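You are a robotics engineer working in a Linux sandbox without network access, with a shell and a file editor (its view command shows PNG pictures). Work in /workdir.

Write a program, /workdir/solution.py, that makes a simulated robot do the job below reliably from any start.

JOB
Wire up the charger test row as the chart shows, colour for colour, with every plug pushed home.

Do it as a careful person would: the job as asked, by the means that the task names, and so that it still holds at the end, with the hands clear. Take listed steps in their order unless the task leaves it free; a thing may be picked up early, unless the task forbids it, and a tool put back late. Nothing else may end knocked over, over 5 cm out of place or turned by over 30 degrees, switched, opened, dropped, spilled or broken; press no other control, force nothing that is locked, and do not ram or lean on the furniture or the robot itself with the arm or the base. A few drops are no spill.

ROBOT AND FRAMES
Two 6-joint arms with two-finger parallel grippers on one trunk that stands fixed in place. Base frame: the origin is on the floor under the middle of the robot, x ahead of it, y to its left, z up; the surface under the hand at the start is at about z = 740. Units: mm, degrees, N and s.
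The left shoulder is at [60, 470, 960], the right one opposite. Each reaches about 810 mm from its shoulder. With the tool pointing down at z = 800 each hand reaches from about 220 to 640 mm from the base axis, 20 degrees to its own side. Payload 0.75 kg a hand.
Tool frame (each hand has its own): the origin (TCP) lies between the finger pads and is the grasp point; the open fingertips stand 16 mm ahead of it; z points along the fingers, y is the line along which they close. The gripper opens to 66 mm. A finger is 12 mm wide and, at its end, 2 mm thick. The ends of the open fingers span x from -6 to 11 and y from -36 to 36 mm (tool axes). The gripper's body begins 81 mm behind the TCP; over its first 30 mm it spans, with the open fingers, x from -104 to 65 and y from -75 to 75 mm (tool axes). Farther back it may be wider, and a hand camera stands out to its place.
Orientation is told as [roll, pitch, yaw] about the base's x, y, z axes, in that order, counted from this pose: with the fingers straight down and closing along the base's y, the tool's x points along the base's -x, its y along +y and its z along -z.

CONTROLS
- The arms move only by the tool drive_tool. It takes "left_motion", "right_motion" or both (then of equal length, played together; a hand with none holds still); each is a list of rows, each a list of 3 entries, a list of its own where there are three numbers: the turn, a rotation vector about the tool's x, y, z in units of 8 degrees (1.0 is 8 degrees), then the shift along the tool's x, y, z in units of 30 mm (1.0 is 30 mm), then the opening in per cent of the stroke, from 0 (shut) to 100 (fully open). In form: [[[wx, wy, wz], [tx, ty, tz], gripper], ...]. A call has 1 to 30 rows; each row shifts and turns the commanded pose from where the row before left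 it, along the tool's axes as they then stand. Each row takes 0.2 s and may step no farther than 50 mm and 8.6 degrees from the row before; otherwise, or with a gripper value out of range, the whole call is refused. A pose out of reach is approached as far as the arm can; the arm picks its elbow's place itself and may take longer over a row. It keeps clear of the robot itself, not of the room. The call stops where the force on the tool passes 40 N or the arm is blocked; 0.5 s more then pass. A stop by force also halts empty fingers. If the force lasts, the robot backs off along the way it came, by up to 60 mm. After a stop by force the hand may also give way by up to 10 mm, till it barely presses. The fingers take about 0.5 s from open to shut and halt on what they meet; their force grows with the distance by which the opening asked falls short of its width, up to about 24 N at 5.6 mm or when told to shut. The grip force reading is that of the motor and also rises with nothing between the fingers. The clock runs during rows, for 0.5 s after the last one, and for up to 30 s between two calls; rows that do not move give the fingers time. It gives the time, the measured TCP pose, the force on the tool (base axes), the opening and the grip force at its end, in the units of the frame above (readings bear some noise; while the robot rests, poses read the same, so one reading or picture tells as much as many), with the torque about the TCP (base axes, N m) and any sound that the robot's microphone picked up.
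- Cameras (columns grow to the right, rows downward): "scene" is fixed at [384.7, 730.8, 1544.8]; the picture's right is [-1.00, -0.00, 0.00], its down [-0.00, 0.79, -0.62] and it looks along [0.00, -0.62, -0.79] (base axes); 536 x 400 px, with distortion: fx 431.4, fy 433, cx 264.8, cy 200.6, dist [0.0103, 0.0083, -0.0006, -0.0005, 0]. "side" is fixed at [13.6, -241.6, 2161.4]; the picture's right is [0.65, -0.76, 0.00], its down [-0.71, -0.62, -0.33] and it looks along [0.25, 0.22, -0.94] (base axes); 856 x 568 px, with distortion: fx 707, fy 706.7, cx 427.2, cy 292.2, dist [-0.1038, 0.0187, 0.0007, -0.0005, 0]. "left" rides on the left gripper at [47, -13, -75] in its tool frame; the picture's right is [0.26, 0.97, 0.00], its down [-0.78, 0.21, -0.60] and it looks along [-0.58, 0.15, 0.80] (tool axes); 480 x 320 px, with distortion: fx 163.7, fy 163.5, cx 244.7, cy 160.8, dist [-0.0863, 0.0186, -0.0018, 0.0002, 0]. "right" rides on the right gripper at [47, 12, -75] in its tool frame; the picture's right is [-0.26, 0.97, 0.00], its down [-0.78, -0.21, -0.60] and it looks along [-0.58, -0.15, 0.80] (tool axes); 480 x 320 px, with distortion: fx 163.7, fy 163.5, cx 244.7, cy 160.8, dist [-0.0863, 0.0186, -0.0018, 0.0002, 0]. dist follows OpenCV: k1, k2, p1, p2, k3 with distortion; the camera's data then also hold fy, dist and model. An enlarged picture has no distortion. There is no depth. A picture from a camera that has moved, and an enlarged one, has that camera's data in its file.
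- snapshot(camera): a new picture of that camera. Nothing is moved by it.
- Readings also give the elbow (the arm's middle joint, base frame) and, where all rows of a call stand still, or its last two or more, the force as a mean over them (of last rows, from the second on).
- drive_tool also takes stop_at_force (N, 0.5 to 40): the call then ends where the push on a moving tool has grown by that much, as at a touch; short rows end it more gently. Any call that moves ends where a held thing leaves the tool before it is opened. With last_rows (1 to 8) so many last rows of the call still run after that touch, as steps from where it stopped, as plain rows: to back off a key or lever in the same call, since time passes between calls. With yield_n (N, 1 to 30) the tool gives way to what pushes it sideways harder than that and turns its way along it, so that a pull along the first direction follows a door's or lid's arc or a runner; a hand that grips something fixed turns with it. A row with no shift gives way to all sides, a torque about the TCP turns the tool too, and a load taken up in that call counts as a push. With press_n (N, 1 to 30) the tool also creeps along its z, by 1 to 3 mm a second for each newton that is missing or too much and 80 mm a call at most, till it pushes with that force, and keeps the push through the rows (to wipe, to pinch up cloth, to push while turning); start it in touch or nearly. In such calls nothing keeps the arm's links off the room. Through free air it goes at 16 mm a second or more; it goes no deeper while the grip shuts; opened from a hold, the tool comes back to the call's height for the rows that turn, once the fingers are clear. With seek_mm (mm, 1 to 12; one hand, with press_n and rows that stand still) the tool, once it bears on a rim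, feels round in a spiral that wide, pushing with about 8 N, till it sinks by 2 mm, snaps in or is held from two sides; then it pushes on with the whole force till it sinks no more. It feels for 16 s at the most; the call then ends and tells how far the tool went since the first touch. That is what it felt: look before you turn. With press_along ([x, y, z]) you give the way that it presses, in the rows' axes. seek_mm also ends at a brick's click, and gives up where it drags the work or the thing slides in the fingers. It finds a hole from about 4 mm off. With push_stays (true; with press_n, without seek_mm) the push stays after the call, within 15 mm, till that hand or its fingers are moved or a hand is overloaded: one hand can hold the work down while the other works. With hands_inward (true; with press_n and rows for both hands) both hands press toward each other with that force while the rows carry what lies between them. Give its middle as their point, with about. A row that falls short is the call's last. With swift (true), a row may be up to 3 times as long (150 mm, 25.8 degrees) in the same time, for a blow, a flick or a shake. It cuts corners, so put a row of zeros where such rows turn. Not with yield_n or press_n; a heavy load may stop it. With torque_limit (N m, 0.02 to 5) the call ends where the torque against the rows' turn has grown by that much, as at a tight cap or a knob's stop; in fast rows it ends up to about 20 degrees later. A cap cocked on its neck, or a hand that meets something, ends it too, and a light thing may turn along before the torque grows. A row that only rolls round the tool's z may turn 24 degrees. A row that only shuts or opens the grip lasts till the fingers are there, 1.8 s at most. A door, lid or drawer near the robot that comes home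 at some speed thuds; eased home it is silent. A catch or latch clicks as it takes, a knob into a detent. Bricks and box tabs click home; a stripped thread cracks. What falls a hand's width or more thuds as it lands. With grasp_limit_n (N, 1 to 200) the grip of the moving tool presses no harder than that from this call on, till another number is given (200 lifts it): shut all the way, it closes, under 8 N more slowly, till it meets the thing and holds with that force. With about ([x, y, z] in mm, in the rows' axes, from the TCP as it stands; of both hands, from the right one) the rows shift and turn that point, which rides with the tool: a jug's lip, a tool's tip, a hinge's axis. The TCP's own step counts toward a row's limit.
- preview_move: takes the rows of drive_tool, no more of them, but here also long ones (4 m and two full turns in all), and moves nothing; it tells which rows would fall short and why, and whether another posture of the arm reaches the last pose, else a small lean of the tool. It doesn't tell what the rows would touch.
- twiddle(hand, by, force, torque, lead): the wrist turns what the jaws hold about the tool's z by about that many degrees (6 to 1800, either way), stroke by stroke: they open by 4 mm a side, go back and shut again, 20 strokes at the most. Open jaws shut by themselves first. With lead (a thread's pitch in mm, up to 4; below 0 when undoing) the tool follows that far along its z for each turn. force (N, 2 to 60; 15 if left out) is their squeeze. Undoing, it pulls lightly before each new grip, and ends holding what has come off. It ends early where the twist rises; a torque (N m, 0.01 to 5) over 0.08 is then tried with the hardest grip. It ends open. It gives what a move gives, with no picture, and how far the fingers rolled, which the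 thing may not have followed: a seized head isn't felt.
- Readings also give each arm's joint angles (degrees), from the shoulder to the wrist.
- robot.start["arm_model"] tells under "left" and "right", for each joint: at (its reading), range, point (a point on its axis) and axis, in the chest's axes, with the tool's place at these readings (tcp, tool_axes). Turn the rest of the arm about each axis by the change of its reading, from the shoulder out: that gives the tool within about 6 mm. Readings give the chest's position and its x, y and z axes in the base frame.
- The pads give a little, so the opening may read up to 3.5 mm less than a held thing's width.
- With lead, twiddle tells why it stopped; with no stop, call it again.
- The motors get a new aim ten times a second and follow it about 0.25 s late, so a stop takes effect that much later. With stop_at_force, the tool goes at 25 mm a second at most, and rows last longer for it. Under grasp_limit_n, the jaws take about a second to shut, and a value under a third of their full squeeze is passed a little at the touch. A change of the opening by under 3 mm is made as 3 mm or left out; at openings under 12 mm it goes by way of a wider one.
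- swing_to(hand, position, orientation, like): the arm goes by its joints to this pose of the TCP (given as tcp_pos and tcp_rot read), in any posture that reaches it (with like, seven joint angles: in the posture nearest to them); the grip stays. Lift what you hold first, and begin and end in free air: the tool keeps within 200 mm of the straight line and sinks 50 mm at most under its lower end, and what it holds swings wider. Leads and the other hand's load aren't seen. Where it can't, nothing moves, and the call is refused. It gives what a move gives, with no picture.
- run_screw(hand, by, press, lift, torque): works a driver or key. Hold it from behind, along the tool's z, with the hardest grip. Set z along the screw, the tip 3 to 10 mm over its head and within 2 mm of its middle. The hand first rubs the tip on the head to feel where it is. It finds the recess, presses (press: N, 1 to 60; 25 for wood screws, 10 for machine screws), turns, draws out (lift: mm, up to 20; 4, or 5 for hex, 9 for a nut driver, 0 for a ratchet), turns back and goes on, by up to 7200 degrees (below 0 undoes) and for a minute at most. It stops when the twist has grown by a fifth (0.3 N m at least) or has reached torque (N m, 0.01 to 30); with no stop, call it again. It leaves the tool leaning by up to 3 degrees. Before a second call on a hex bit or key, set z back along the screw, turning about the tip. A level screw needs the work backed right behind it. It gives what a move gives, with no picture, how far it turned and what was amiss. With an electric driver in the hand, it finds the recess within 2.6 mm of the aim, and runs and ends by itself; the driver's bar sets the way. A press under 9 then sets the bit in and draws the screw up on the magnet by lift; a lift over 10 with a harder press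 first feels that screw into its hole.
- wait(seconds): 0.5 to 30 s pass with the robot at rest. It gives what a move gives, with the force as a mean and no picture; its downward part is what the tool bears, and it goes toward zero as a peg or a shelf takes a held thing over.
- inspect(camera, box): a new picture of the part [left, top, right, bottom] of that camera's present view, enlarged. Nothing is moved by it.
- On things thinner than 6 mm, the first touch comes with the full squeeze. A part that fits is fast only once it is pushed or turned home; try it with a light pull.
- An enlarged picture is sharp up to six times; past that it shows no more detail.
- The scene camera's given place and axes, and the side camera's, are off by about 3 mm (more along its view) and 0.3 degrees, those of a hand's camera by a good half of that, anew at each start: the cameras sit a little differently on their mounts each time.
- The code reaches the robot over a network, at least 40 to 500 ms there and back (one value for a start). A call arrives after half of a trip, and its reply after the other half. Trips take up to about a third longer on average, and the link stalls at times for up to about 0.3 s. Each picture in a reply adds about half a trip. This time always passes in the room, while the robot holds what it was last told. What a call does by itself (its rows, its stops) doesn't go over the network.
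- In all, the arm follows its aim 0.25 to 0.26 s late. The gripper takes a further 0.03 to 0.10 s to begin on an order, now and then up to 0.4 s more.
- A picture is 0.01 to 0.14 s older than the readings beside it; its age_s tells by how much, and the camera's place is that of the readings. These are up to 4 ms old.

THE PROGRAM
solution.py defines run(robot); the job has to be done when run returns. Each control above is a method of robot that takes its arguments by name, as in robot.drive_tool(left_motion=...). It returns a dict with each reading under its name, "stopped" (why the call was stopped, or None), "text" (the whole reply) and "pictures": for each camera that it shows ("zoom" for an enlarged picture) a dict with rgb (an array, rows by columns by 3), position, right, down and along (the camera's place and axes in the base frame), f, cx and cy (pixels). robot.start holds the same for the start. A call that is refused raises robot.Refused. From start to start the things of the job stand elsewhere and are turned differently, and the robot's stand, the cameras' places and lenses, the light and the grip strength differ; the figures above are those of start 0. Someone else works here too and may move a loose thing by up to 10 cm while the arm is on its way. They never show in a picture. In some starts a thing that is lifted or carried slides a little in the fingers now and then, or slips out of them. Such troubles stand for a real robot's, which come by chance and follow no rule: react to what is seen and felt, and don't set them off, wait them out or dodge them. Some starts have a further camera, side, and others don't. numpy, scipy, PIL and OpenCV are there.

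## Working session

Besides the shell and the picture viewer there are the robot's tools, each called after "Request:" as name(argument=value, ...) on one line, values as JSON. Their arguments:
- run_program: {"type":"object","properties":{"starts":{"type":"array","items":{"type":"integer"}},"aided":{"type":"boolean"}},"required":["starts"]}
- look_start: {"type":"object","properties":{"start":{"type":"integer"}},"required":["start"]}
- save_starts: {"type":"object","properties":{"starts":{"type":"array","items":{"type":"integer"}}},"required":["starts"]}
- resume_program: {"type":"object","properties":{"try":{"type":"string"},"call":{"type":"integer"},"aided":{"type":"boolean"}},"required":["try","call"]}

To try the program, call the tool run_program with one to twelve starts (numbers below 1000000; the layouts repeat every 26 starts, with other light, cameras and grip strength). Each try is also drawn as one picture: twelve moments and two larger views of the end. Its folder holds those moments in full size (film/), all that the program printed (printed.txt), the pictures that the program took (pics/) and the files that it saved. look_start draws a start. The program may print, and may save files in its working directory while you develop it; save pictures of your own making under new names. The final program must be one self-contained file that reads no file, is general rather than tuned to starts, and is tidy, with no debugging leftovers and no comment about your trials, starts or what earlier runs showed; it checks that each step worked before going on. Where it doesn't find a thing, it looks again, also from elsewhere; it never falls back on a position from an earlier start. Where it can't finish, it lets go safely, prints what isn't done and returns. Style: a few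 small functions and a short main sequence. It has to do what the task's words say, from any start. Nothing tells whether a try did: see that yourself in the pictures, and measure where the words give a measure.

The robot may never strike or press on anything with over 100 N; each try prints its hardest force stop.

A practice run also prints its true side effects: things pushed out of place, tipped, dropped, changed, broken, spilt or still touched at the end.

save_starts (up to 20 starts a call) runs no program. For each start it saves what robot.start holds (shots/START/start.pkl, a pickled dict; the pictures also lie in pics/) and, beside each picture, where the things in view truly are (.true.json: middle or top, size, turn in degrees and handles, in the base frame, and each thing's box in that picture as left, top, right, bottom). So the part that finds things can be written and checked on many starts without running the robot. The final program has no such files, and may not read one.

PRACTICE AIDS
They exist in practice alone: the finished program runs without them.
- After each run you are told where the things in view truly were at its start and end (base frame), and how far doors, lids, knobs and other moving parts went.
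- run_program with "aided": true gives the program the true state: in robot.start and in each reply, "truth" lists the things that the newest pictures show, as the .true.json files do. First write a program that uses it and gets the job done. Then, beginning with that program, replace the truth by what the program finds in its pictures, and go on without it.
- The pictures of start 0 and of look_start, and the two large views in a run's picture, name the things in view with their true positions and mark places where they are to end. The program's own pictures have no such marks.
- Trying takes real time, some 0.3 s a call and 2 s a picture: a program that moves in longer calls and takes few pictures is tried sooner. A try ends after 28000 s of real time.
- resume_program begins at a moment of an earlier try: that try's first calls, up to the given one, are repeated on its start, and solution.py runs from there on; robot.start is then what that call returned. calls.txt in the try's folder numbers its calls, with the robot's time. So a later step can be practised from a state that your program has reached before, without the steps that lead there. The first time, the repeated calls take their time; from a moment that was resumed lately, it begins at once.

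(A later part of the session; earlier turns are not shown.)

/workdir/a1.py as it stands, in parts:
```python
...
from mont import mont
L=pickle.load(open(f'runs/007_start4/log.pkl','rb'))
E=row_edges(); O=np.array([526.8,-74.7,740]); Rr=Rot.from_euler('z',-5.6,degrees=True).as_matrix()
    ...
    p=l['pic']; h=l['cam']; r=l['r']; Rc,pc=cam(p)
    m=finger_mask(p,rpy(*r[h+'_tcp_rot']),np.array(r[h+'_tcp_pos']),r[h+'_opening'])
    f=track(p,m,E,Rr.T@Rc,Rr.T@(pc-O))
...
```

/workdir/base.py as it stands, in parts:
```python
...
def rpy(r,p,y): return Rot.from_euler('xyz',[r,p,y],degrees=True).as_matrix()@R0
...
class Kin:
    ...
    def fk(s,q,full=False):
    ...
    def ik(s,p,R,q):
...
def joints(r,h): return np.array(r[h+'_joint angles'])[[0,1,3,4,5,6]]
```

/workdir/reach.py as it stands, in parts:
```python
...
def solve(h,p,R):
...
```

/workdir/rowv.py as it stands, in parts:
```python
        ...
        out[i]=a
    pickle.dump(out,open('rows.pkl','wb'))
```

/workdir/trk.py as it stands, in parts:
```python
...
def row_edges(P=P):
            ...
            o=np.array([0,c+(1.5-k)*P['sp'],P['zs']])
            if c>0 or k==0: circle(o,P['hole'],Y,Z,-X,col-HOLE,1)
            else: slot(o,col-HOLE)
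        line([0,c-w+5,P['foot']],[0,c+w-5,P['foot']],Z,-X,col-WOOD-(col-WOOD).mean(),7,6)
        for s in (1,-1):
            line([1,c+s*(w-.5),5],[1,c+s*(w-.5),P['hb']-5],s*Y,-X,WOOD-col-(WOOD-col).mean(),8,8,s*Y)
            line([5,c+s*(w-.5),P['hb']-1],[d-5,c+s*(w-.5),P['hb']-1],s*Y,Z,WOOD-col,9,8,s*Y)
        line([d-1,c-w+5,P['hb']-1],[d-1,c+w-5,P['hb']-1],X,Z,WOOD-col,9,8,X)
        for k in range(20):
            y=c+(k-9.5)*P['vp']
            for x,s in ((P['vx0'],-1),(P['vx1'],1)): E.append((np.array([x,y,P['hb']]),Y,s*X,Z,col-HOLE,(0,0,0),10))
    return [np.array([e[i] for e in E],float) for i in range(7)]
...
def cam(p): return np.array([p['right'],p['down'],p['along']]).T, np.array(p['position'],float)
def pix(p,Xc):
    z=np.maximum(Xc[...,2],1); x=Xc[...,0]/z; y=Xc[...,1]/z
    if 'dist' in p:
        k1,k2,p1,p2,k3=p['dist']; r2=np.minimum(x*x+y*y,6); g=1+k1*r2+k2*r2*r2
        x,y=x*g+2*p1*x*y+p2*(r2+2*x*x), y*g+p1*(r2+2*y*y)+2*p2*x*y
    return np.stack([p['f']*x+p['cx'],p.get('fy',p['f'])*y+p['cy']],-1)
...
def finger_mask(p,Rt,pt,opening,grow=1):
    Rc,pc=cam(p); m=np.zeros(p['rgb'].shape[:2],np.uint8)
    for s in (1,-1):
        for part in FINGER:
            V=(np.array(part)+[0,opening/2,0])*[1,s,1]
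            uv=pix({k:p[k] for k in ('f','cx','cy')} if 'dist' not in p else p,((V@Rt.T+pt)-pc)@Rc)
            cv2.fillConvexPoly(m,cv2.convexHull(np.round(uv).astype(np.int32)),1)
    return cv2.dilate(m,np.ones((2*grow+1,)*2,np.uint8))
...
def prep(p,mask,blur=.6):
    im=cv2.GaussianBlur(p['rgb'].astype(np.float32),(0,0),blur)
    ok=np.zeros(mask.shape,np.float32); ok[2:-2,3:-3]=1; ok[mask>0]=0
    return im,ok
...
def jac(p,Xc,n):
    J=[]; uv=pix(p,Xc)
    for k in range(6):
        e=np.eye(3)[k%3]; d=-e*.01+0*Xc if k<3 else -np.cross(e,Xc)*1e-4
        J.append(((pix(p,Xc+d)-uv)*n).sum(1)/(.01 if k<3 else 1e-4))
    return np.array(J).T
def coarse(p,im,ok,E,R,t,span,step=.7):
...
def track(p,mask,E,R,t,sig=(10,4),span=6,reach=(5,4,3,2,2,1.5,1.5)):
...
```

View /workdir/m.png

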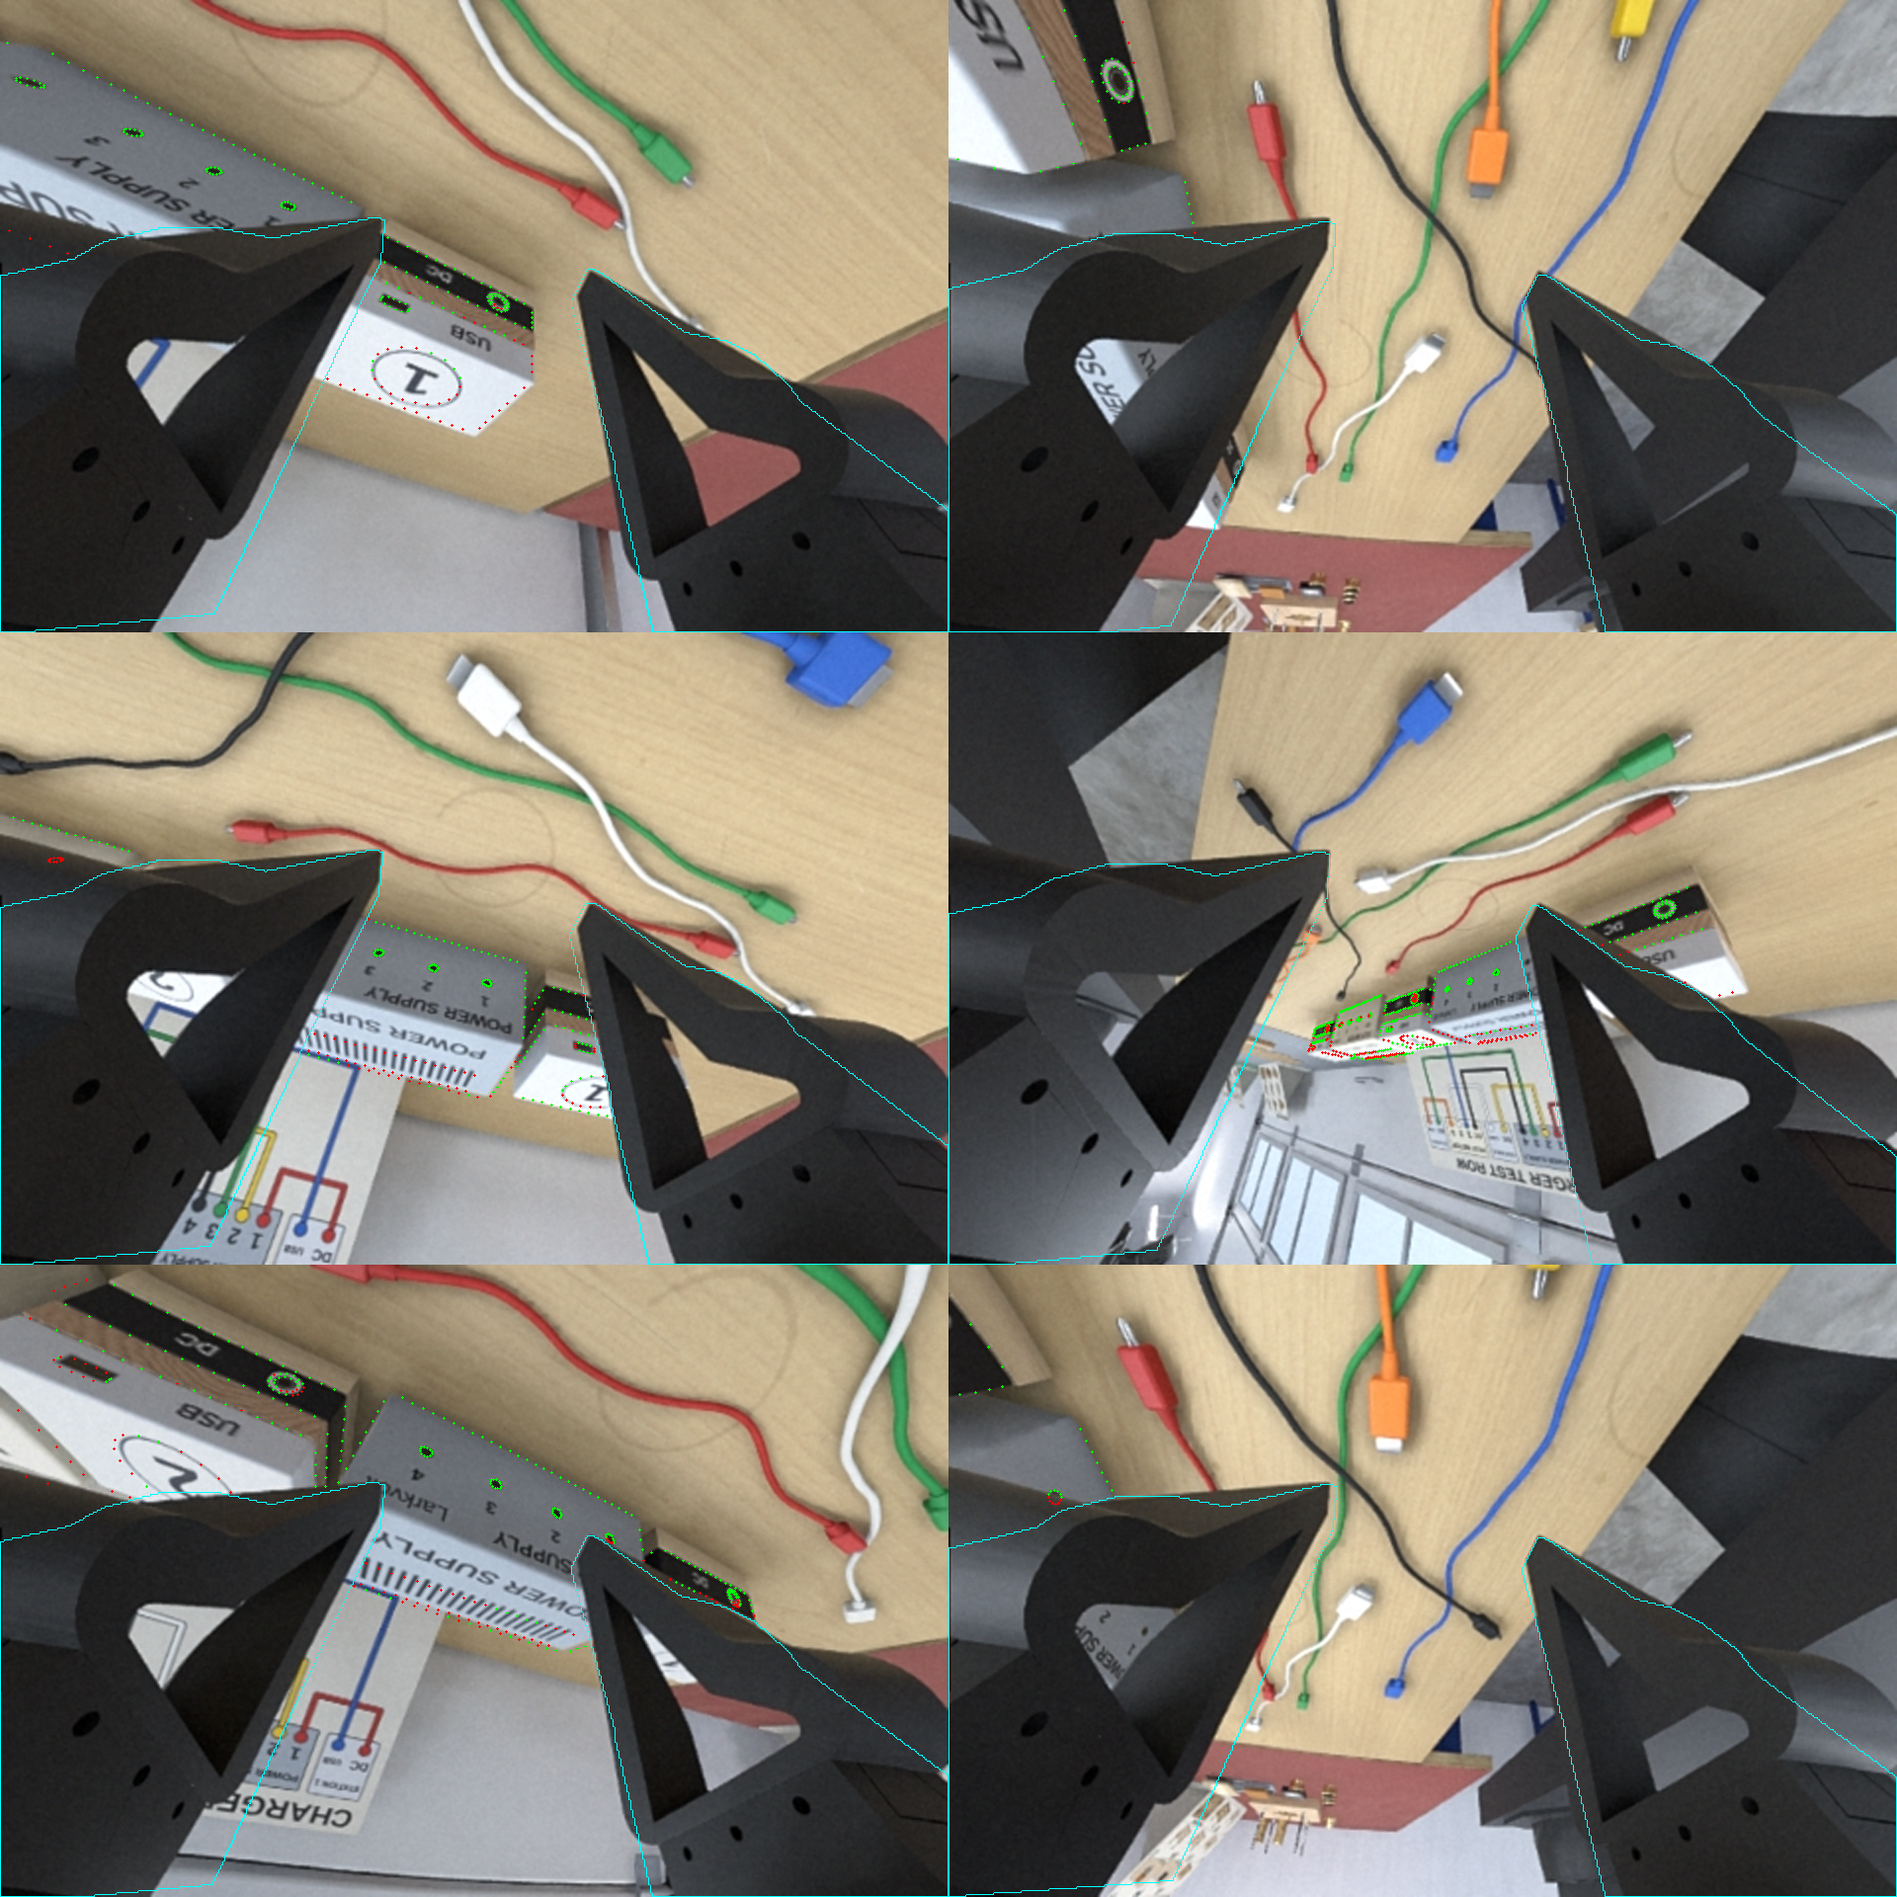

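```bash
cd /workdir; cat > ba.py <<'EOF'
from trk import *
import trk
V=[]
Rr=Rot.from_euler('z',-5.6,degrees=True).as_matrix()
L=pickle.load(open(f'runs/007_start4/log.pkl','rb')); O=np.array([526.8,-74.7,740])
for l in L:
    if l['tag']!='row': continue
    p=l['pic']; h=l['cam']; r=l['r']; Rc,pc=cam(p)
    m=finger_mask(p,rpy(*r[h+'_tcp_rot']),np.array(r[h+'_tcp_pos']),r[h+'_opening'],4)
    V.append([p,m,Rr.T@Rc,Rr.T@(pc-O),'h'])
rows=pickle.load(open('rows.pkl','rb'))
for s,O in ((3,[531,-74,740]),(4,[526.8,-74.7,740]),(13,[531,-74,740])):
    for l in pickle.load(open(f'runs/005_start{s}/log.pkl','rb')):
        if l['box'] is None: continue
        p=l['pic']; Rc,pc=cam(p); V.append([p,np.zeros(p['rgb'].shape[:2],np.uint8),Rr.T@Rc,Rr.T@(pc-O),'s'])
P=dict(trk.P); P.update(hs=81.5,zw=57.3,uz=69.5,zb1=42.3)
for k in P: P[k]+=.0137
P['sp']=40
keys=[k for k in P if k not in('sp','rb','rs')]
for it in range(6):
    E=row_edges(P); dE={k:(row_edges({**P,k:P[k]+1e-5})[0]-E[0])/1e-5 for k in keys}
    A=np.eye(len(keys))*.1; b=np.zeros(len(keys)); tot=0;g=0; res=[]
    for v in V:
        p,m,R,t,kind=v
        if it==0:
            if kind=='s':
                im,ok=prep(p,m); R,_=coarse(p,im,ok,E,R,t,.8,.06)
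                f=track(p,m,E,R,t,span=0,sig=(4,.4))
            else: f=track(p,m,E,R,t)
        else: f=track(p,m,E,R,t,span=0,reach=(3,2,2,2),sig=(4,1))
        if not f or f['good']<80 or f['good']<.5*f['n']: continue
        v[2],v[3]=f['R'],f['t']; i=f['idx']
        Xc=(E[0][i]-f['t'])@f['R']; n=f['nrm']; J=jac(p,Xc,n); uv=pix(p,Xc); e=((f['tgt']-uv)*n).sum(1)
        Jp=np.array([((pix(p,Xc+.01*dE[k][i]@f['R'])-uv)*n).sum(1)/.01 for k in keys]).T
        w=f['w']; Hh=J.T@(J*w[:,None])+np.diag([.01]*3+[100]*3); C=Jp.T@(J*w[:,None])
        A+=Jp.T@(Jp*w[:,None])-C@np.linalg.solve(Hh,C.T); b+=Jp.T@(w*e)-C@np.linalg.solve(Hh,J.T@(w*e))
        tot+=f['n']; g+=f['good']; res.append(np.c_[E[6][i],e,f['s'],f['okk']])
    d=np.linalg.solve(A,b); d[keys.index('foot')]*=1
    for k,x in zip(keys,d): P[k]+=x*1.3
    print(g,tot,{k:round(float(x),2) for k,x in P.items()} if it in(2,5) else '')
res=np.vstack(res)
for t in range(1,11):
    r=res[res[:,0]==t]; print(t,len(r),'good',r[:,3].mean().round(2),'s',np.median(r[:,2]).round(2),'mad',np.median(abs(r[r[:,2]>.06,1])).round(2),'bias',np.median(r[r[:,2]>.06,1]).round(2))
pickle.dump(P,open('P.pkl','wb'))
EOF
time python3 ba.py
```

```text
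14162 21131 
16576 21885 
16990 21816 {'zb0': 20.44, 'zb1': 43.75, 'zw': 58.68, 'hs': 81.21, 'ws': 53.11, 'ds': 70.47, 'wb': 90.08, 'db': 85.66, 'hb': 79.32, 'pitch': 159.25, 'zs': 34.82, 'dcy': 27.03, 'dcz': 30.91, 'uy': -26.77, 'uz': 68.98, 'ring': 7.17, 'ringi': 4.9, 'hole': 3.3, 'uw': 6.89, 'uh': 3.12, 'sp': 40.0, 'vx0': 47.09, 'vx1': 75.01, 'vp': 8.06, 'vw': 1.51, 'cr': 24.46, 'rb': 3.01, 'rs': 2.01, 'foot': 3.28}
17178 21820 
17249 21815 
17239 21819 {'zb0': 20.48, 'zb1': 43.78, 'zw': 58.7, 'hs': 81.12, 'ws': 53.21, 'ds': 70.59, 'wb': 90.28, 'db': 86.04, 'hb': 79.07, 'pitch': 159.53, 'zs': 34.9, 'dcy': 26.94, 'dcz': 30.93, 'uy': -27.01, 'uz': 69.0, 'ring': 7.17, 'ringi': 4.94, 'hole': 3.3, 'uw': 6.89, 'uh': 3.12, 'sp': 40.0, 'vx0': 47.26, 'vx1': 75.25, 'vp': 8.04, 'vw': 1.51, 'cr': 24.49, 'rb': 3.01, 'rs': 2.01, 'foot': 3.33}
1 7241 good 0.87 s 0.44 mad 0.19 bias 0.04
2 4458 good 0.91 s 0.5 mad 0.13 bias 0.01
3 529 good 0.91 s 0.43 mad 0.19 bias -0.02
4 619 good 0.53 s 0.37 mad 0.64 bias -0.58
5 1290 good 0.86 s 0.73 mad 0.16 bias -0.02
6 1523 good 0.71 s 0.29 mad 0.4 bias 0.21
7 1966 good 0.96 s 0.29 mad 0.07 bias -0.01
8 630 good 0.6 s 0.22 mad 0.28 bias -0.03
9 1546 good 0.43 s 0.13 mad 0.45 bias 0.11
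10 2017 good 0.49 s 0.13 mad 0.4 bias -0.11
real	0m37.163s
user	0m31.701s
sys	0m4.771s
```

```bash
cd /workdir; python3 - <<'EOF'
import re
s=open('trk.py').read()
a=s.index('P=dict('); b=s.index('def lg')
s=s[:a]+"""P=dict(zb0=17.6,zb1=40.9,zw=55.8,hs=78.2,ws=53.2,ds=70.6,wb=90.3,db=86,hb=76.2,pitch=159.5,zs=32,dcy=27,dcz=28,uy=-27,uz=66.1,ring=7.17,ringi=4.94,hole=3.3,uw=6.9,uh=3.1,sp=40,
       vx0=47.3,vx1=75.3,vp=8.04,vw=1.5,cr=24.5,rb=3,rs=2,foot=0.45)
"""+s[b:]
s=s.replace("for k in range(20):\n            y=c+(k-9.5)*P['vp']","for k in range(18):\n            y=c+(k-8.5)*P['vp']")
open('trk.py','w').write(s)
EOF
cat > cal1.py <<'EOF'
from trk import *
from scipy.optimize import least_squares
import sys
L=pickle.load(open(f'runs/007_start4/log.pkl','rb')); S=pickle.load(open('runs/007_start4/start.pkl','rb'))
E=row_edges(); O=np.array([526.8,-74.7,740]); Rr=Rot.from_euler('z',-5.6,degrees=True).as_matrix()
K={h:Kin(S,h) for h in('left','right')}
D=[]
for i,l in enumerate(L):
    if l['tag']!='row': continue
    p=l['pic']; h=l['cam']; r=l['r']; Rc,pc=cam(p); Rt,pt=rpy(*r[h+'_tcp_rot']),np.array(r[h+'_tcp_pos'])
    m=finger_mask(p,Rt,pt,r[h+'_opening'],3)
    f=track(p,m,E,Rr.T@Rc,Rr.T@(pc-O))
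    if not f or f['good']<100: continue
    q=K[h].ik(pt,Rt,joints(r,h))
    D.append(dict(i=i,h=h,q=q,dq=q-joints(r,h),Rc=Rc,pc=pc,f=f,F=r[h+'_ft_force']))
print('fk mismatch',np.abs([d['dq'] for d in D]).max(0))
def grav(k,q):
    p,R,J,A,Pt=k.fk(q,True); g=np.array([0,0,-1.])
    ms=[(1,(Pt[1]+Pt[2])/2,.8),(2,(Pt[2]+Pt[3])/2,.32),(3,(Pt[3]+Pt[4])/2,.41),(4,(Pt[4]+Pt[5])/2,.12),(5,p-R[:,2]*95-R[:,0]*10,.6)]
    return np.array([sum(m*9.81e-3*A[j]@np.cross(c-Pt[j],g) for l,c,m in ms if l>=j) for j in range(6)])
for d in D:
    d['tau']=grav(K[d['h']],d['q']); p,R,J,A,Pt=K[d['h']].fk(d['q'],True)
    d['J']=np.vstack([np.cross(A,d['pc']-Pt).T,A.T]); f=d['f']
    Rw=Rr@f['R']; d['y']=np.r_[Rr@f['t']+O-d['pc'],Rot.from_matrix(Rw@d['Rc'].T).as_rotvec()]
    B=np.kron(np.eye(2),Rw); d['C']=B@np.linalg.inv(f['H'])@B.T*4
pickle.dump(D,open('D.pkl','wb'))
def design(d,mode):
    A=np.zeros((6,4+24+12)); o=4+12*(d['h']=='right'); J=d['J']*np.pi/180
    A[:3,:3]=-np.eye(3); A[:3,3]=-np.cross([0,0,1],d['pc']-O)*np.pi/180; A[5,3]=-np.pi/180
    A[:,o:o+6]=J; A[:3,o+6:o+9]=d['Rc']; A[3:,o+9:o+12]=d['Rc']*np.pi/180
    if mode>0: A[:,28:34]=J*d['tau']
    if mode>1: A[:,34:40]=J*np.tanh(d['tau']/.1)
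    return A
for mode in range(3):
    sg=np.r_[5,5,1,.5,[2]*6,[1.7]*3,[.2]*3,[2]*6,[1.7]*3,[.2]*3,[1]*12]
    H=np.diag(1/sg**2); b=0
    for d in D:
        A=design(d,mode); W=np.linalg.inv(d['C']+np.diag([.3]*3+[.002]*3)**2); H=H+A.T@W@A; b=b+A.T@W@d['y']
    x=np.linalg.solve(H,b); print(mode,x[:4],x[4:16],x[16:28],x[28:34],x[34:],sep='\n  ')
    res=np.array([d['y']-design(d,mode)@x for d in D]); print('  rms',res[:,:3].std(0),np.degrees(res[:,3:].std(0)))
for d,r in list(zip(D,res))[:28]:
    W=np.linalg.inv(d['C']+np.diag([.1]*3+[.0005]*3)**2); J=d['J']*np.pi/180
    print(d['i'],d['h'][0],r[:3],np.degrees(r[3:]),'sd',np.sqrt(np.diag(d['C']))[:3],'dq',np.linalg.solve(J.T@W@J+np.eye(6)/.5**2,J.T@W@r))
EOF
python3 cal1.py
```

```text
fk mismatch [0.08 2.83 5.69 0.32 2.82 0.83]
0
  [ 2.51 -1.28  0.11 -0.29]
  [-0.48 -0.28  0.38  1.86 -0.06 -1.15  1.05  0.12  0.01  0.11 -0.12 -0.1 ]
  [ 0.29 -0.07 -0.06 -1.06  0.41 -2.35  2.69  0.07  2.8   0.26  0.17  0.06]
  [0. 0. 0. 0. 0. 0.]
  [0. 0. 0. 0. 0. 0.]
  rms [1.51 1.06 1.86] [0.15 0.55 0.17]
1
  [ 2.6  -1.3  -0.12 -0.31]
  [-0.5  -0.15  0.68  1.87 -0.01 -1.17  1.    0.41 -0.41  0.12 -0.12 -0.09]
  [ 0.27 -0.03  0.3  -1.03  0.45 -2.35  2.69  0.07  2.63  0.28  0.18  0.07]
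  [ 0.    0.   -0.14 -0.14 -0.02 -0.14]
  [0. 0. 0. 0. 0. 0.]
  rms [1.49 1.01 1.82] [0.15 0.56 0.17]
2
  [ 2.71 -1.26 -0.26 -0.31]
  [-0.52 -0.09  0.49  1.87 -0.02 -1.18  0.96  0.3  -0.42  0.1  -0.13 -0.1 ]
  [ 0.25  0.05  0.08 -1.02  0.46 -2.37  2.77  0.08  2.59  0.27  0.19  0.07]
  [ 0.    0.   -0.13 -0.84  0.35 -0.02]
  [ 0.   -0.01  0.14  0.16 -0.08 -0.23]
  rms [1.46 0.97 1.82] [0.16 0.55 0.16]
16 l [-0.37  1.41  0.16] [-0.    0.13 -0.14] sd [1.19 0.91 0.98] dq [-0.08 -0.12  0.15  0.02  0.1  -0.19]
18 l [-1.28 -0.74  0.52] [ 0.07 -0.12  0.03] sd [1.94 3.79 2.69] dq [ 0.09 -0.14  0.06  0.01  0.08  0.04]
19 l [1.99 0.57 4.8 ] [-0.08  0.94 -0.11] sd [3.   1.05 3.21] dq [-0.07 -0.27  0.05  0.07  0.3  -0.06]
20 l [ 0.63 -0.73  0.46] [0.12 0.28 0.11] sd [0.81 0.74 0.86] dq [ 0.01  0.1  -0.17  0.03  0.13  0.03]
22 l [-1.26 -2.63 -1.47] [ 0.35 -0.59  0.38] sd [1.3  1.99 2.07] dq [ 0.13  0.01 -0.06 -0.15  0.05  0.22]
23 l [ 1.26 -1.1   0.02] [0.16 0.25 0.23] sd [2.12 1.72 1.49] dq [ 0.    0.02 -0.05  0.03  0.02  0.08]
24 l [-0.35 -1.39 -1.09] [ 0.14 -0.38  0.24] sd [1.22 2.18 1.59] dq [ 0.05  0.09 -0.08 -0.11 -0.09  0.12]
25 l [-2.38 -0.31 -1.09] [-0.22 -0.81  0.01] sd [1.02 1.28 1.29] dq [ 0.16 -0.04  0.   -0.11  0.04  0.28]
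26 l [1.06 0.57 0.1 ] [-0.13  0.4  -0.11] sd [0.72 1.33 0.69] dq [-0.12  0.02 -0.    0.25 -0.05 -0.16]
27 l [ 1.21 -0.09  0.37] [-0.03  0.45 -0.09] sd [0.7  1.24 0.67] dq [-0.11  0.03 -0.04  0.25 -0.1  -0.18]
30 l [-2.95 -0.19 -6.86] [-0.17 -2.63 -0.13] sd [1.5  1.47 3.57] dq [ 0.03 -0.05  0.16 -0.06 -0.29 -0.14]
32 l [ 0.65 -0.22  0.38] [0.12 0.33 0.06] sd [0.75 0.7  0.81] dq [-0.03  0.03 -0.02  0.06  0.03 -0.01]
33 l [ 0.71 -0.18  0.3 ] [0.08 0.3  0.03] sd [0.75 0.8  0.76] dq [-0.04  0.03 -0.02  0.08  0.01 -0.03]
34 l [ 0.83 -0.22  0.36] [0.16 0.34 0.07] sd [0.68 0.67 0.76] dq [-0.04  0.04 -0.04  0.03  0.   -0.01]
35 l [ 0.52 -0.47  0.46] [0.19 0.29 0.13] sd [0.66 0.61 0.77] dq [-0.    0.02 -0.02 -0.03  0.02  0.07]
36 l [ 0.98 -0.58  0.79] [0.05 0.44 0.14] sd [1.57 1.01 1.56] dq [-0.01 -0.03 -0.05  0.14  0.07 -0.  ]
38 l [ 1.34 -0.89 -0.17] [0.2  0.54 0.3 ] sd [1.37 0.66 1.46] dq [ 0.01  0.   -0.05  0.15  0.03  0.08]
39 l [1.46 0.35 0.03] [-0.11  0.39 -0.06] sd [0.78 0.4  0.55] dq [-0.12  0.11 -0.11  0.26 -0.   -0.21]
40 l [1.17 0.18 0.08] [-0.06  0.2  -0.01] sd [0.79 0.55 0.52] dq [-0.08  0.05 -0.04  0.09 -0.07 -0.08]
42 l [0.73 1.44 0.25] [-0.07  0.32 -0.16] sd [1.34 1.39 0.64] dq [-0.11 -0.02  0.05  0.11  0.15 -0.17]
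45 l [-1.85 -0.93 -0.17] [-0.12 -0.28  0.08] sd [1.95 1.15 2.73] dq [ 0.11 -0.16  0.1   0.14  0.03  0.06]
46 r [ 0.6  -2.    0.35] [0.13 0.34 0.17] sd [1.64 3.79 2.05] dq [-0.11  0.04  0.01 -0.09  0.09 -0.05]
47 r [1.8  0.74 1.42] [0.03 0.67 0.04] sd [2.19 1.37 1.91] dq [ 0.06  0.03 -0.11  0.05  0.1  -0.07]
48 r [-0.66  0.1   0.67] [-0.13  0.18 -0.09] sd [1.47 0.72 1.43] dq [ 0.   -0.07  0.03 -0.06  0.18  0.06]
50 r [0.83 1.29 0.28] [-0.19  0.29 -0.26] sd [0.88 1.09 1.46] dq [ 0.04  0.11 -0.22 -0.01  0.28  0.15]
52 r [-0.71  0.23  0.3 ] [-0.08  0.19 -0.01] sd [1.41 1.39 1.5 ] dq [ 0.07 -0.07  0.09  0.03  0.11 -0.01]
53 r [ 1.19 -0.02  0.41] [0.21 0.33 0.08] sd [1.1  0.65 1.45] dq [-0.05  0.07 -0.08  0.19 -0.01 -0.2 ]
54 r [ 1.46  0.98 -0.27] [-0.12  0.22 -0.22] sd [1.37 0.98 1.3 ] dq [-0.02  0.17 -0.18 -0.    0.08  0.08]
```

```bash
cd /workdir; mkdir -p src; cat > src/geo.py <<'EOF'
import cv2
import numpy as np
from scipy.spatial.transform import Rotation

X, Y, Z = np.eye(3)
FINGERS_DOWN = np.diag([-1.0, 1.0, -1.0])


# ---------------------------------------------------------------- geometry

def unit(v):
    return v / (np.linalg.norm(v, axis=-1, keepdims=True) + 1e-12)


def turn(vector):
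    return cv2.Rodrigues(np.array(vector, float))[0]


def euler(roll, pitch, yaw):
    roll, pitch, yaw = np.radians([roll, pitch, yaw])
    return turn(yaw * Z) @ turn(pitch * Y) @ turn(roll * X)


def pose(position=(0, 0, 0), axes=np.eye(3)):
    T = np.eye(4)
    T[:3, :3], T[:3, 3] = axes, position
    return T


def inverse(T):
    return pose(-T[:3, :3].T @ T[:3, 3], T[:3, :3].T)


def apply(T, points):
    return np.asarray(points, float) @ T[:3, :3].T + T[:3, 3]


def moved(T, step):
    """T after a shift (mm) and a turn (rad) in its own axes."""
    return T @ pose(step[:3], turn(step[3:]))


def between(A, B):
    """The step that moves A onto B."""
    D = inverse(A) @ B
    return np.r_[D[:3, 3], Rotation.from_matrix(D[:3, :3]).as_rotvec()]


def raised(T, height):
    return pose(height * Z) @ T


def heading(T):
    return np.degrees(np.arctan2(T[1, 0], T[0, 0]))


def wrapped(degrees):
    return (degrees + 180) % 360 - 180


def spread(shift, degrees):
    """Covariance of a step from its standard deviations."""
    return np.diag(np.r_[shift * np.ones(3), np.radians(degrees) * np.ones(3)] ** 2)


class Chain:
    """Kinematics of one arm, with angles in degrees."""
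    JOINTS = [0, 1, 3, 4, 5, 6]

    def __init__(self, start, side):
        model = start['arm_model'][side]
        chest = np.array(start['chest position'], float)
        self.limits = np.array(model['range'])[self.JOINTS]
        self.points = np.array(model['point'])[self.JOINTS] + chest
        self.axes = unit(np.array(model['axis'])[self.JOINTS])
        self.tool = pose(model['tcp'] + chest, Rotation.from_matrix(np.transpose(model['tool_axes'])).as_matrix())
        links = self.links(-np.array(model['at'])[self.JOINTS])
        self.points = np.array([apply(L, p) for L, p in zip(links, self.points)])
        self.axes = np.round([L[:3, :3] @ a for L, a in zip(links, self.axes)])
        self.tool = links[-1] @ self.tool
        self.signs = self.axes.sum(1)

    def links(self, q):
        T, out = np.eye(4), []
        for axis, point, angle in zip(self.axes, self.points, np.radians(q)):
            R = turn(axis * angle)
            T = T @ pose(point - R @ point, R)
            out.append(T)
        return out

    def forward(self, q):
        return self.links(q)[-1] @ self.tool

    def solve(self, T, margin=0.0):
        """Elbow-up joint angles for a tool pose, or None if it is out of reach."""
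        shoulder, elbow, wrist = self.points[[1, 2, 4]]
        hand = T @ inverse(self.tool)
        d = apply(hand, wrist) - shoulder
        upper, fore = elbow - shoulder, wrist - elbow
        a, b, c = (np.linalg.norm(v) for v in (upper, fore, d))
        if not abs(a - b) + 1 < c < a + b:
            return None
        lean = np.arctan2(np.hypot(d[0], d[1]), d[2]) - np.arccos((a * a + c * c - b * b) / (2 * a * c))
        bend = np.pi - np.arccos((a * a + b * b - c * c) / (2 * a * b))
        q1, q2 = np.arctan2(d[1], d[0]), lean - np.arctan2(upper[0], upper[2])
        q3 = lean + bend - np.arctan2(fore[0], fore[2]) - q2
        W = (turn(q1 * Z) @ turn((q2 + q3) * Y)).T @ hand[:3, :3]
        q = np.degrees([q1, q2, q3, np.arctan2(W[1, 2], W[0, 2]), np.arccos(np.clip(W[2, 2], -1, 1)),
                        np.arctan2(W[2, 1], -W[2, 0])]) * self.signs
        inside = np.all(q > self.limits[:, 0] + margin) and np.all(q < self.limits[:, 1] - margin)
        return q if inside else None
EOF
python3 - <<'EOF'
import sys,pickle; sys.path.insert(0,'/workdir/src'); 
from geo import *
np.set_printoptions(precision=2, suppress=True, linewidth=200)
S=pickle.load(open('/workdir/runs/007_start4/start.pkl','rb')); L=pickle.load(open('/workdir/runs/007_start4/log.pkl','rb'))
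for h in ('left','right'):
    c=Chain(S,h); print(c.axes.ravel(),c.points.ravel(),c.tool[:3].ravel())
    e=[]
    for l in L:
        r=l['r']; q=np.array(r[h+'_joint angles'])[c.JOINTS]; T=pose(r[h+'_tcp_pos'],euler(*r[h+'_tcp_rot'])@FINGERS_DOWN)
        s=c.solve(T,-5); d=between(c.forward(q),T)
        e.append(np.r_[d[:3],np.degrees(d[3:]),(s-q) if s is not None and q[2]>20 else np.zeros(6)])
    print(np.abs(e).max(0),np.std(e,0))
EOF
cat > e5.py <<'EOF'
np.set_printoptions(precision=2, suppress=True, linewidth=200)
def run(robot):
    h='left'; c=Chain(robot.start,h); st={'r':robot.start}
    def read(): r=st['r']; return pose(r[h+'_tcp_pos'],euler(*r[h+'_tcp_rot'])@FINGERS_DOWN)
    T=pose([450,200,900],euler(0,-35,0)@FINGERS_DOWN)
    print(robot.preview_move(left_motion=[[[0,0,0],[0,0,1],100]])['text'])
    st['r']=robot.swing_to(hand=h,position=[450,200,900],orientation=[0,-35,0]); print(st['r']['text'][:700])
    print(robot.preview_move(left_motion=[[[0,0,0],[0,0,0],100]]))
    print(robot.preview_move(left_motion=[[[0,0,0],[0,0,30],100]])['text'])
    st['cmd']=T
    def send(Ts):
        rows=[]
        for A in Ts:
            d=between(st['cmd'],A); st['cmd']=A; rows.append([list(np.degrees(d[3:])/8),list(d[:3]/30),100])
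        st['r']=robot.drive_tool(left_motion=rows); return c.solve(read())
    q0=c.solve(T); print(q0)
    for a in (2,2,2.2,2.4,2.6,0,0,-2,-2,-2.2,-2.4,-2.6,0,2,0,-2,0,1,0,1.2,0,1.4,0,-1,0,-1.2,0):
        q=send([c.forward(q0+a)]); print(a,q-q0,'lag',q0+a-q)
    for rep in range(2):
        send([c.forward(q0+3*(-1)**rep)])
        Ts=[c.forward(q0+a) for k in range(9) for a in [(1.4-k*.15)*(-1)**k]*3]+[T]
        q=send(Ts); print('dither',q-q0,between(T,read())[:3])
EOF
cat src/geo.py e5.py > solution.py
```

```text
[ 0.  0. -1. -0.  1.  0. -0.  1. -0. -0. -0. -1. -0.  1. -0. -0. -0. -1.] [  60.    470.1   912.1    60.    470.1   960.1   119.53  470.12 1260.15  119.55  470.06 1460.13  119.61  470.14 1560.13  119.63  470.13 1664.84] [   1.      0.     -0.    119.54   -0.      1.      0.    470.06    0.     -0.      1.   1759.85]
[0.82 0.64 0.66 0.1  0.13 0.09 0.13 0.23 0.5  0.15 0.24 0.19] [0.25 0.23 0.19 0.04 0.05 0.04 0.04 0.05 0.08 0.05 0.06 0.06]
[ 0.  0.  1.  0.  1. -0.  0.  1. -0.  0.  0.  1.  0.  1.  0.  0. -0.  1.] [  60.   -469.9   912.     60.   -469.9   960.1   119.59 -469.88 1260.11  119.64 -469.96 1460.07  119.63 -469.9  1560.02  119.61 -469.92 1664.72] [   1.     -0.     -0.    119.46    0.      1.     -0.   -469.91    0.      0.      1.   1759.73]
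[0.51 0.73 0.77 0.12 0.1  0.09 0.14 0.09 0.13 0.15 0.12 0.12] [0.26 0.26 0.21 0.06 0.04 0.05 0.04 0.05 0.04 0.05 0.04 0.06]
```

Request:
run_program(starts=[4])

```text
start 4: the program crashed; ended at 8 s after 10 calls; force stops 0; side effects: none; picture: runs/008_start4/film.png
truly, at the start (base frame, mm): red lead middle [484.0, 133.0, 743.0]; red plug middle [499.0, 295.0, 746.0], turned -7.0 degrees; red plug middle [483.0, -30.0, 746.0], turned -176.0 degrees; yellow lead middle [336.0, -267.0, 744.0]; yellow plug middle [319.0, -100.0, 746.0], turned 6.0 degrees; yellow plug middle [344.0, -435.0, 746.0], turned 179.0 degrees; green lead middle [387.0, 6.0, 742.0]; green plug middle [463.0, 312.0, 746.0], turned -13.0 degrees; green plug middle [312.0, -298.0, 746.0], turned 178.0 degrees; black lead middle [405.0, -23.0, 744.0]; black plug middle [284.0, 129.0, 746.0], turned 48.0 degrees; black plug middle [470.0, -207.0, 746.0], turned -174.0 degrees; blue lead middle [292.0, -54.0, 742.0]; blue plug middle [354.0, 255.0, 746.0], turned -11.0 degrees; blue plug middle [230.0, -363.0, 746.0], turned 169.0 degrees; white lead middle [473.0, 262.0, 744.0]
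truly, at the end (base frame, mm): red lead middle [484.0, 133.0, 743.0]; red plug middle [499.0, 295.0, 746.0], turned -7.0 degrees; red plug middle [483.0, -30.0, 746.0], turned -176.0 degrees; yellow lead middle [336.0, -267.0, 744.0]; yellow plug middle [319.0, -100.0, 746.0], turned 6.0 degrees; yellow plug middle [344.0, -435.0, 746.0], turned 179.0 degrees; green lead middle [387.0, 6.0, 742.0]; green plug middle [463.0, 312.0, 746.0], turned -13.0 degrees; green plug middle [312.0, -298.0, 746.0], turned 178.0 degrees; black lead middle [405.0, -23.0, 744.0]; black plug middle [284.0, 129.0, 746.0], turned 48.0 degrees; black plug middle [470.0, -207.0, 746.0], turned -174.0 degrees; blue lead middle [292.0, -54.0, 742.0]; blue plug middle [354.0, 255.0, 746.0], turned -11.0 degrees; blue plug middle [230.0, -363.0, 746.0], turned 169.0 degrees; white lead middle [473.0, 262.0, 744.0]
every row is in reach
time: 2.4
left_tcp_pos: [447.1, 200.2, 883.3]
left_tcp_rot: [1.9, -33.2, -0.9]
left_ft_force: [10.4, -11.6, -3.3]
left_moment: [0.21, 0.15, 0.23]
left_opening: 66.0
left_grip_force: 0.1
left_joint angles: [44.7, 17.8, 0.0, 108.3, -41.3, 37.5, 74.0]
left_elbow: [165.9, 366.0, 1227.0]
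right_tcp_pos: [331.4, -123.8, 984.2]
right_tcp_rot: [-0.5, 0.4, 0.1]
right_ft_force: [-2.5, -5.3, -2.4]
right_moment: [0.32, -0.14, 0.0]
right_opening: 66.0
right_grip_force: 0.1
right_joint angles: [51.9, 17.2, 0.0, 81.5, 0.0, 82.0, 51.8]
right_elbow: [150.1, -355.0, 1228.9]
chest position: [0.0, 0.1, 960.1]
chest axes: [[1.0, 0.0, 0.0], [0.0, 1.0, 0.0], [0.0, 0.0, 1.0]]
{'stopped': None, 'text': 'every row is in reach', 'every row is in reach': '', 'pictures': {}}
left hand would fall short: row 1 (row 1: joint 2 at its end (1 is at the shoulder); short by 592.0 mm and 0.0 degrees; no clear posture reaches the last pose from here)
[ 44.42  15.63 108.73 -41.98  36.83  74.49]
2 [1.54 2.13 1.87 2.29 1.97 1.15] lag [ 0.46 -0.13  0.13 -0.29  0.03  0.85]
2 [1.67 2.17 1.82 2.49 2.34 1.17] lag [ 0.33 -0.17  0.18 -0.49 -0.34  0.83]
2.2 [1.95 2.19 2.31 2.21 2.21 2.18] lag [ 0.25  0.01 -0.11 -0.01 -0.01  0.02]
2.4 [2.21 2.31 2.62 2.07 2.3  2.76] lag [ 0.19  0.09 -0.22  0.33  0.1  -0.36]
2.6 [2.39 2.8  2.66 2.83 2.67 2.31] lag [ 0.21 -0.2  -0.06 -0.23 -0.07  0.29]
Traceback (most recent call last):
  File "solution.py", line 129, in run
    q=send([c.forward(q0+a)]); print(a,q-q0,'lag',q0+a-q)
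  File "solution.py", line 126, in send
    st['r']=robot.drive_tool(left_motion=rows); return c.solve(read())
            ~~~~~~~~~~~~~~~~^^^^^^^^^^^^^^^^^^
Refused: row 1 steps farther than a row can; nothing moved
```

```bash
cd /workdir; cat > e5.py <<'EOF'
np.set_printoptions(precision=2, suppress=True, linewidth=200)
def run(robot):
    h='left'; c=Chain(robot.start,h); st={'r':robot.start}
    def read(): r=st['r']; return pose(r[h+'_tcp_pos'],euler(*r[h+'_tcp_rot'])@FINGERS_DOWN)
    T=pose([450,200,900],euler(0,-35,0)@FINGERS_DOWN)
    st['cmd']=read()
    def send(Ts):
        rows=[]
        for A in Ts:
            d=between(st['cmd'],A); n=int(max(np.linalg.norm(d[:3])/40,np.degrees(np.linalg.norm(d[3:]))/8))+1; B=st['cmd']
            for i in range(n):
                C=moved(B,d*(i+1)/n); e=between(st['cmd'],C); st['cmd']=C
                rows.append([list(np.degrees(e[3:])/8),list(e[:3]/30),100])
        st['r']=robot.drive_tool(left_motion=rows); return c.solve(read())
    q0=c.solve(T); send([T]); f=open('o.txt','w')
    for a in (0,0,2,2,2,2.2,2.4,2.6,2.8,3,3,2.8,2.6,2.4,2.2,2,1.8,1.6,1.4,1.2,1,.8,.6,.4,.2,0,0,1,0,1.2,0,-1,0,-1.2,0):
        q=send([c.forward(q0+a)]); print(a,q-q0,'lag',q0+a-q,file=f)
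    for rep in range(4):
        send([c.forward(q0+3*(-1)**rep)])
        Ts=[c.forward(q0+a) for k in range(9) for a in [(1.4-k*.15)*(-1)**k]*3]+[T]
        q=send(Ts[:1]); q=send(Ts); print('dither',q-q0,between(T,read())[:3],file=f)
    f.close()
EOF
cat src/geo.py e5.py > solution.py
```

```text
(no output)
```

Request:
run_program(starts=[4])

```text
start 4: the program crashed; ended at 40 s after 39 calls; force stops 0; side effects: none; picture: runs/009_start4/film.png
truly, at the start (base frame, mm): red lead middle [484.0, 133.0, 743.0]; red plug middle [499.0, 295.0, 746.0], turned -7.0 degrees; red plug middle [483.0, -30.0, 746.0], turned -176.0 degrees; yellow lead middle [336.0, -267.0, 744.0]; yellow plug middle [319.0, -100.0, 746.0], turned 6.0 degrees; yellow plug middle [344.0, -435.0, 746.0], turned 179.0 degrees; green lead middle [387.0, 6.0, 742.0]; green plug middle [463.0, 312.0, 746.0], turned -13.0 degrees; green plug middle [312.0, -298.0, 746.0], turned 178.0 degrees; black lead middle [405.0, -23.0, 744.0]; black plug middle [284.0, 129.0, 746.0], turned 48.0 degrees; black plug middle [470.0, -207.0, 746.0], turned -174.0 degrees; blue lead middle [292.0, -54.0, 742.0]; blue plug middle [354.0, 255.0, 746.0], turned -11.0 degrees; blue plug middle [230.0, -363.0, 746.0], turned 169.0 degrees; white lead middle [473.0, 262.0, 744.0]
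truly, at the end (base frame, mm): red lead middle [484.0, 133.0, 743.0]; red plug middle [499.0, 295.0, 746.0], turned -7.0 degrees; red plug middle [483.0, -30.0, 746.0], turned -176.0 degrees; yellow lead middle [336.0, -267.0, 744.0]; yellow plug middle [319.0, -100.0, 746.0], turned 6.0 degrees; yellow plug middle [344.0, -435.0, 746.0], turned 179.0 degrees; green lead middle [387.0, 6.0, 742.0]; green plug middle [463.0, 312.0, 746.0], turned -13.0 degrees; green plug middle [312.0, -298.0, 746.0], turned 178.0 degrees; black lead middle [405.0, -23.0, 744.0]; black plug middle [284.0, 129.0, 746.0], turned 48.0 degrees; black plug middle [470.0, -207.0, 746.0], turned -174.0 degrees; blue lead middle [292.0, -54.0, 742.0]; blue plug middle [354.0, 255.0, 746.0], turned -11.0 degrees; blue plug middle [230.0, -363.0, 746.0], turned 169.0 degrees; white lead middle [473.0, 262.0, 744.0]
Traceback (most recent call last):
  File "solution.py", line 132, in run
    q=send(Ts[:1]); q=send(Ts); print('dither',q-q0,between(T,read())[:3],file=f)
                      ~~~~^^^^
  File "solution.py", line 125, in send
    st['r']=robot.drive_tool(left_motion=rows); return c.solve(read())
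            ~~~~~~~~~~~~~~~~^^^^^^^^^^^^^^^^^^
Refused: the rows must be a list of 1 to 30 entries
```

```bash
cd /workdir; cat runs/009_start4/o.txt
```

```text
0 [ 0.4  -0.56 -0.11  0.5   0.34 -0.01] lag [-0.4   0.56  0.11 -0.5  -0.34  0.01]
0 [ 0.38 -0.58 -0.07  0.48  0.31 -0.  ] lag [-0.38  0.58  0.07 -0.48 -0.31  0.  ]
2 [1.95 0.93 1.62 2.24 1.73 1.77] lag [ 0.05  1.07  0.38 -0.24  0.27  0.23]
2 [2.   1.07 1.65 2.27 2.02 1.93] lag [-0.    0.93  0.35 -0.27 -0.02  0.07]
2 [2.   1.1  1.63 2.4  2.08 1.75] lag [ 0.    0.9   0.37 -0.4  -0.08  0.25]
2.2 [2.24 1.33 2.01 2.13 1.98 2.57] lag [-0.04  0.87  0.19  0.07  0.22 -0.37]
2.4 [2.41 1.77 2.09 2.9  2.36 2.13] lag [-0.01  0.63  0.31 -0.5   0.04  0.27]
2.6 [2.58 1.99 2.11 2.96 2.39 2.32] lag [ 0.02  0.61  0.49 -0.36  0.21  0.28]
2.8 [2.81 2.07 2.4  2.93 2.36 2.85] lag [-0.01  0.73  0.4  -0.13  0.44 -0.05]
3 [3.09 2.35 2.49 3.08 2.74 3.02] lag [-0.09  0.65  0.51 -0.08  0.26 -0.02]
3 [3.09 2.32 2.63 3.   2.6  3.04] lag [-0.09  0.68  0.37 -0.    0.4  -0.04]
2.8 [3.12 2.36 2.6  2.95 2.76 3.2 ] lag [-0.32  0.44  0.2  -0.15  0.04 -0.4 ]
2.6 [2.77 2.43 2.54 3.17 2.87 2.45] lag [-0.17  0.17  0.06 -0.57 -0.27  0.15]
2.4 [2.64 2.39 2.57 2.77 2.6  2.57] lag [-0.24  0.01 -0.17 -0.37 -0.2  -0.17]
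2.2 [2.39 2.38 2.43 2.61 2.44 2.09] lag [-0.19 -0.18 -0.23 -0.41 -0.24  0.11]
2 [2.13 2.37 2.28 2.52 2.25 1.96] lag [-0.13 -0.37 -0.28 -0.52 -0.25  0.04]
1.8 [2.08 2.33 2.13 2.07 2.13 1.78] lag [-0.28 -0.53 -0.33 -0.27 -0.33  0.02]
1.6 [1.74 2.36 1.89 1.89 1.44 1.56] lag [-0.14 -0.76 -0.29 -0.29  0.16  0.04]
1.4 [1.47 2.31 1.93 1.64 1.21 1.45] lag [-0.07 -0.91 -0.53 -0.24  0.19 -0.05]
1.2 [1.34 2.26 1.61 1.84 1.3  1.04] lag [-0.14 -1.06 -0.41 -0.64 -0.1   0.16]
1 [1.   1.9  1.54 1.73 1.12 0.77] lag [-0.   -0.9  -0.54 -0.73 -0.12  0.23]
0.8 [0.87 1.77 1.33 1.79 1.06 0.31] lag [-0.07 -0.97 -0.53 -0.99 -0.26  0.49]
0.6 [0.72 1.5  1.21 1.4  0.7  0.27] lag [-0.12 -0.9  -0.61 -0.8  -0.1   0.33]
0.4 [0.68 1.49 0.9  0.62 0.59 0.84] lag [-0.28 -1.09 -0.5  -0.22 -0.19 -0.44]
0.2 [0.32 1.14 0.88 0.68 0.25 0.09] lag [-0.12 -0.94 -0.68 -0.48 -0.05  0.11]
0 [0.28 1.11 0.61 0.2  0.22 0.33] lag [-0.28 -1.11 -0.61 -0.2  -0.22 -0.33]
0 [0.31 1.08 0.61 0.08 0.19 0.53] lag [-0.31 -1.08 -0.61 -0.08 -0.19 -0.53]
1 [0.62 1.05 1.04 1.28 0.35 0.48] lag [ 0.38 -0.05 -0.04 -0.28  0.65  0.52]
0 [0.46 1.   0.77 0.26 0.36 0.53] lag [-0.46 -1.   -0.77 -0.26 -0.36 -0.53]
1.2 [1.32 0.83 1.03 0.7  0.77 2.02] lag [-0.12  0.37  0.17  0.5   0.43 -0.82]
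0 [0.54 0.83 0.4  0.78 0.67 0.06] lag [-0.54 -0.83 -0.4  -0.78 -0.67 -0.06]
-1 [-0.77 -0.06 -0.4   0.01 -0.64 -1.15] lag [-0.23 -0.94 -0.6  -1.01 -0.36  0.15]
0 [-0.21 -0.12 -0.39  0.15 -0.45 -0.25] lag [ 0.21  0.12  0.39 -0.15  0.45  0.25]
-1.2 [-1.06 -0.16 -0.8  -0.23 -0.96 -1.63] lag [-0.14 -1.04 -0.4  -0.97 -0.24  0.43]
0 [-0.31 -0.18 -0.87  0.71  0.16 -1.07] lag [ 0.31  0.18  0.87 -0.71 -0.16  1.07]
```

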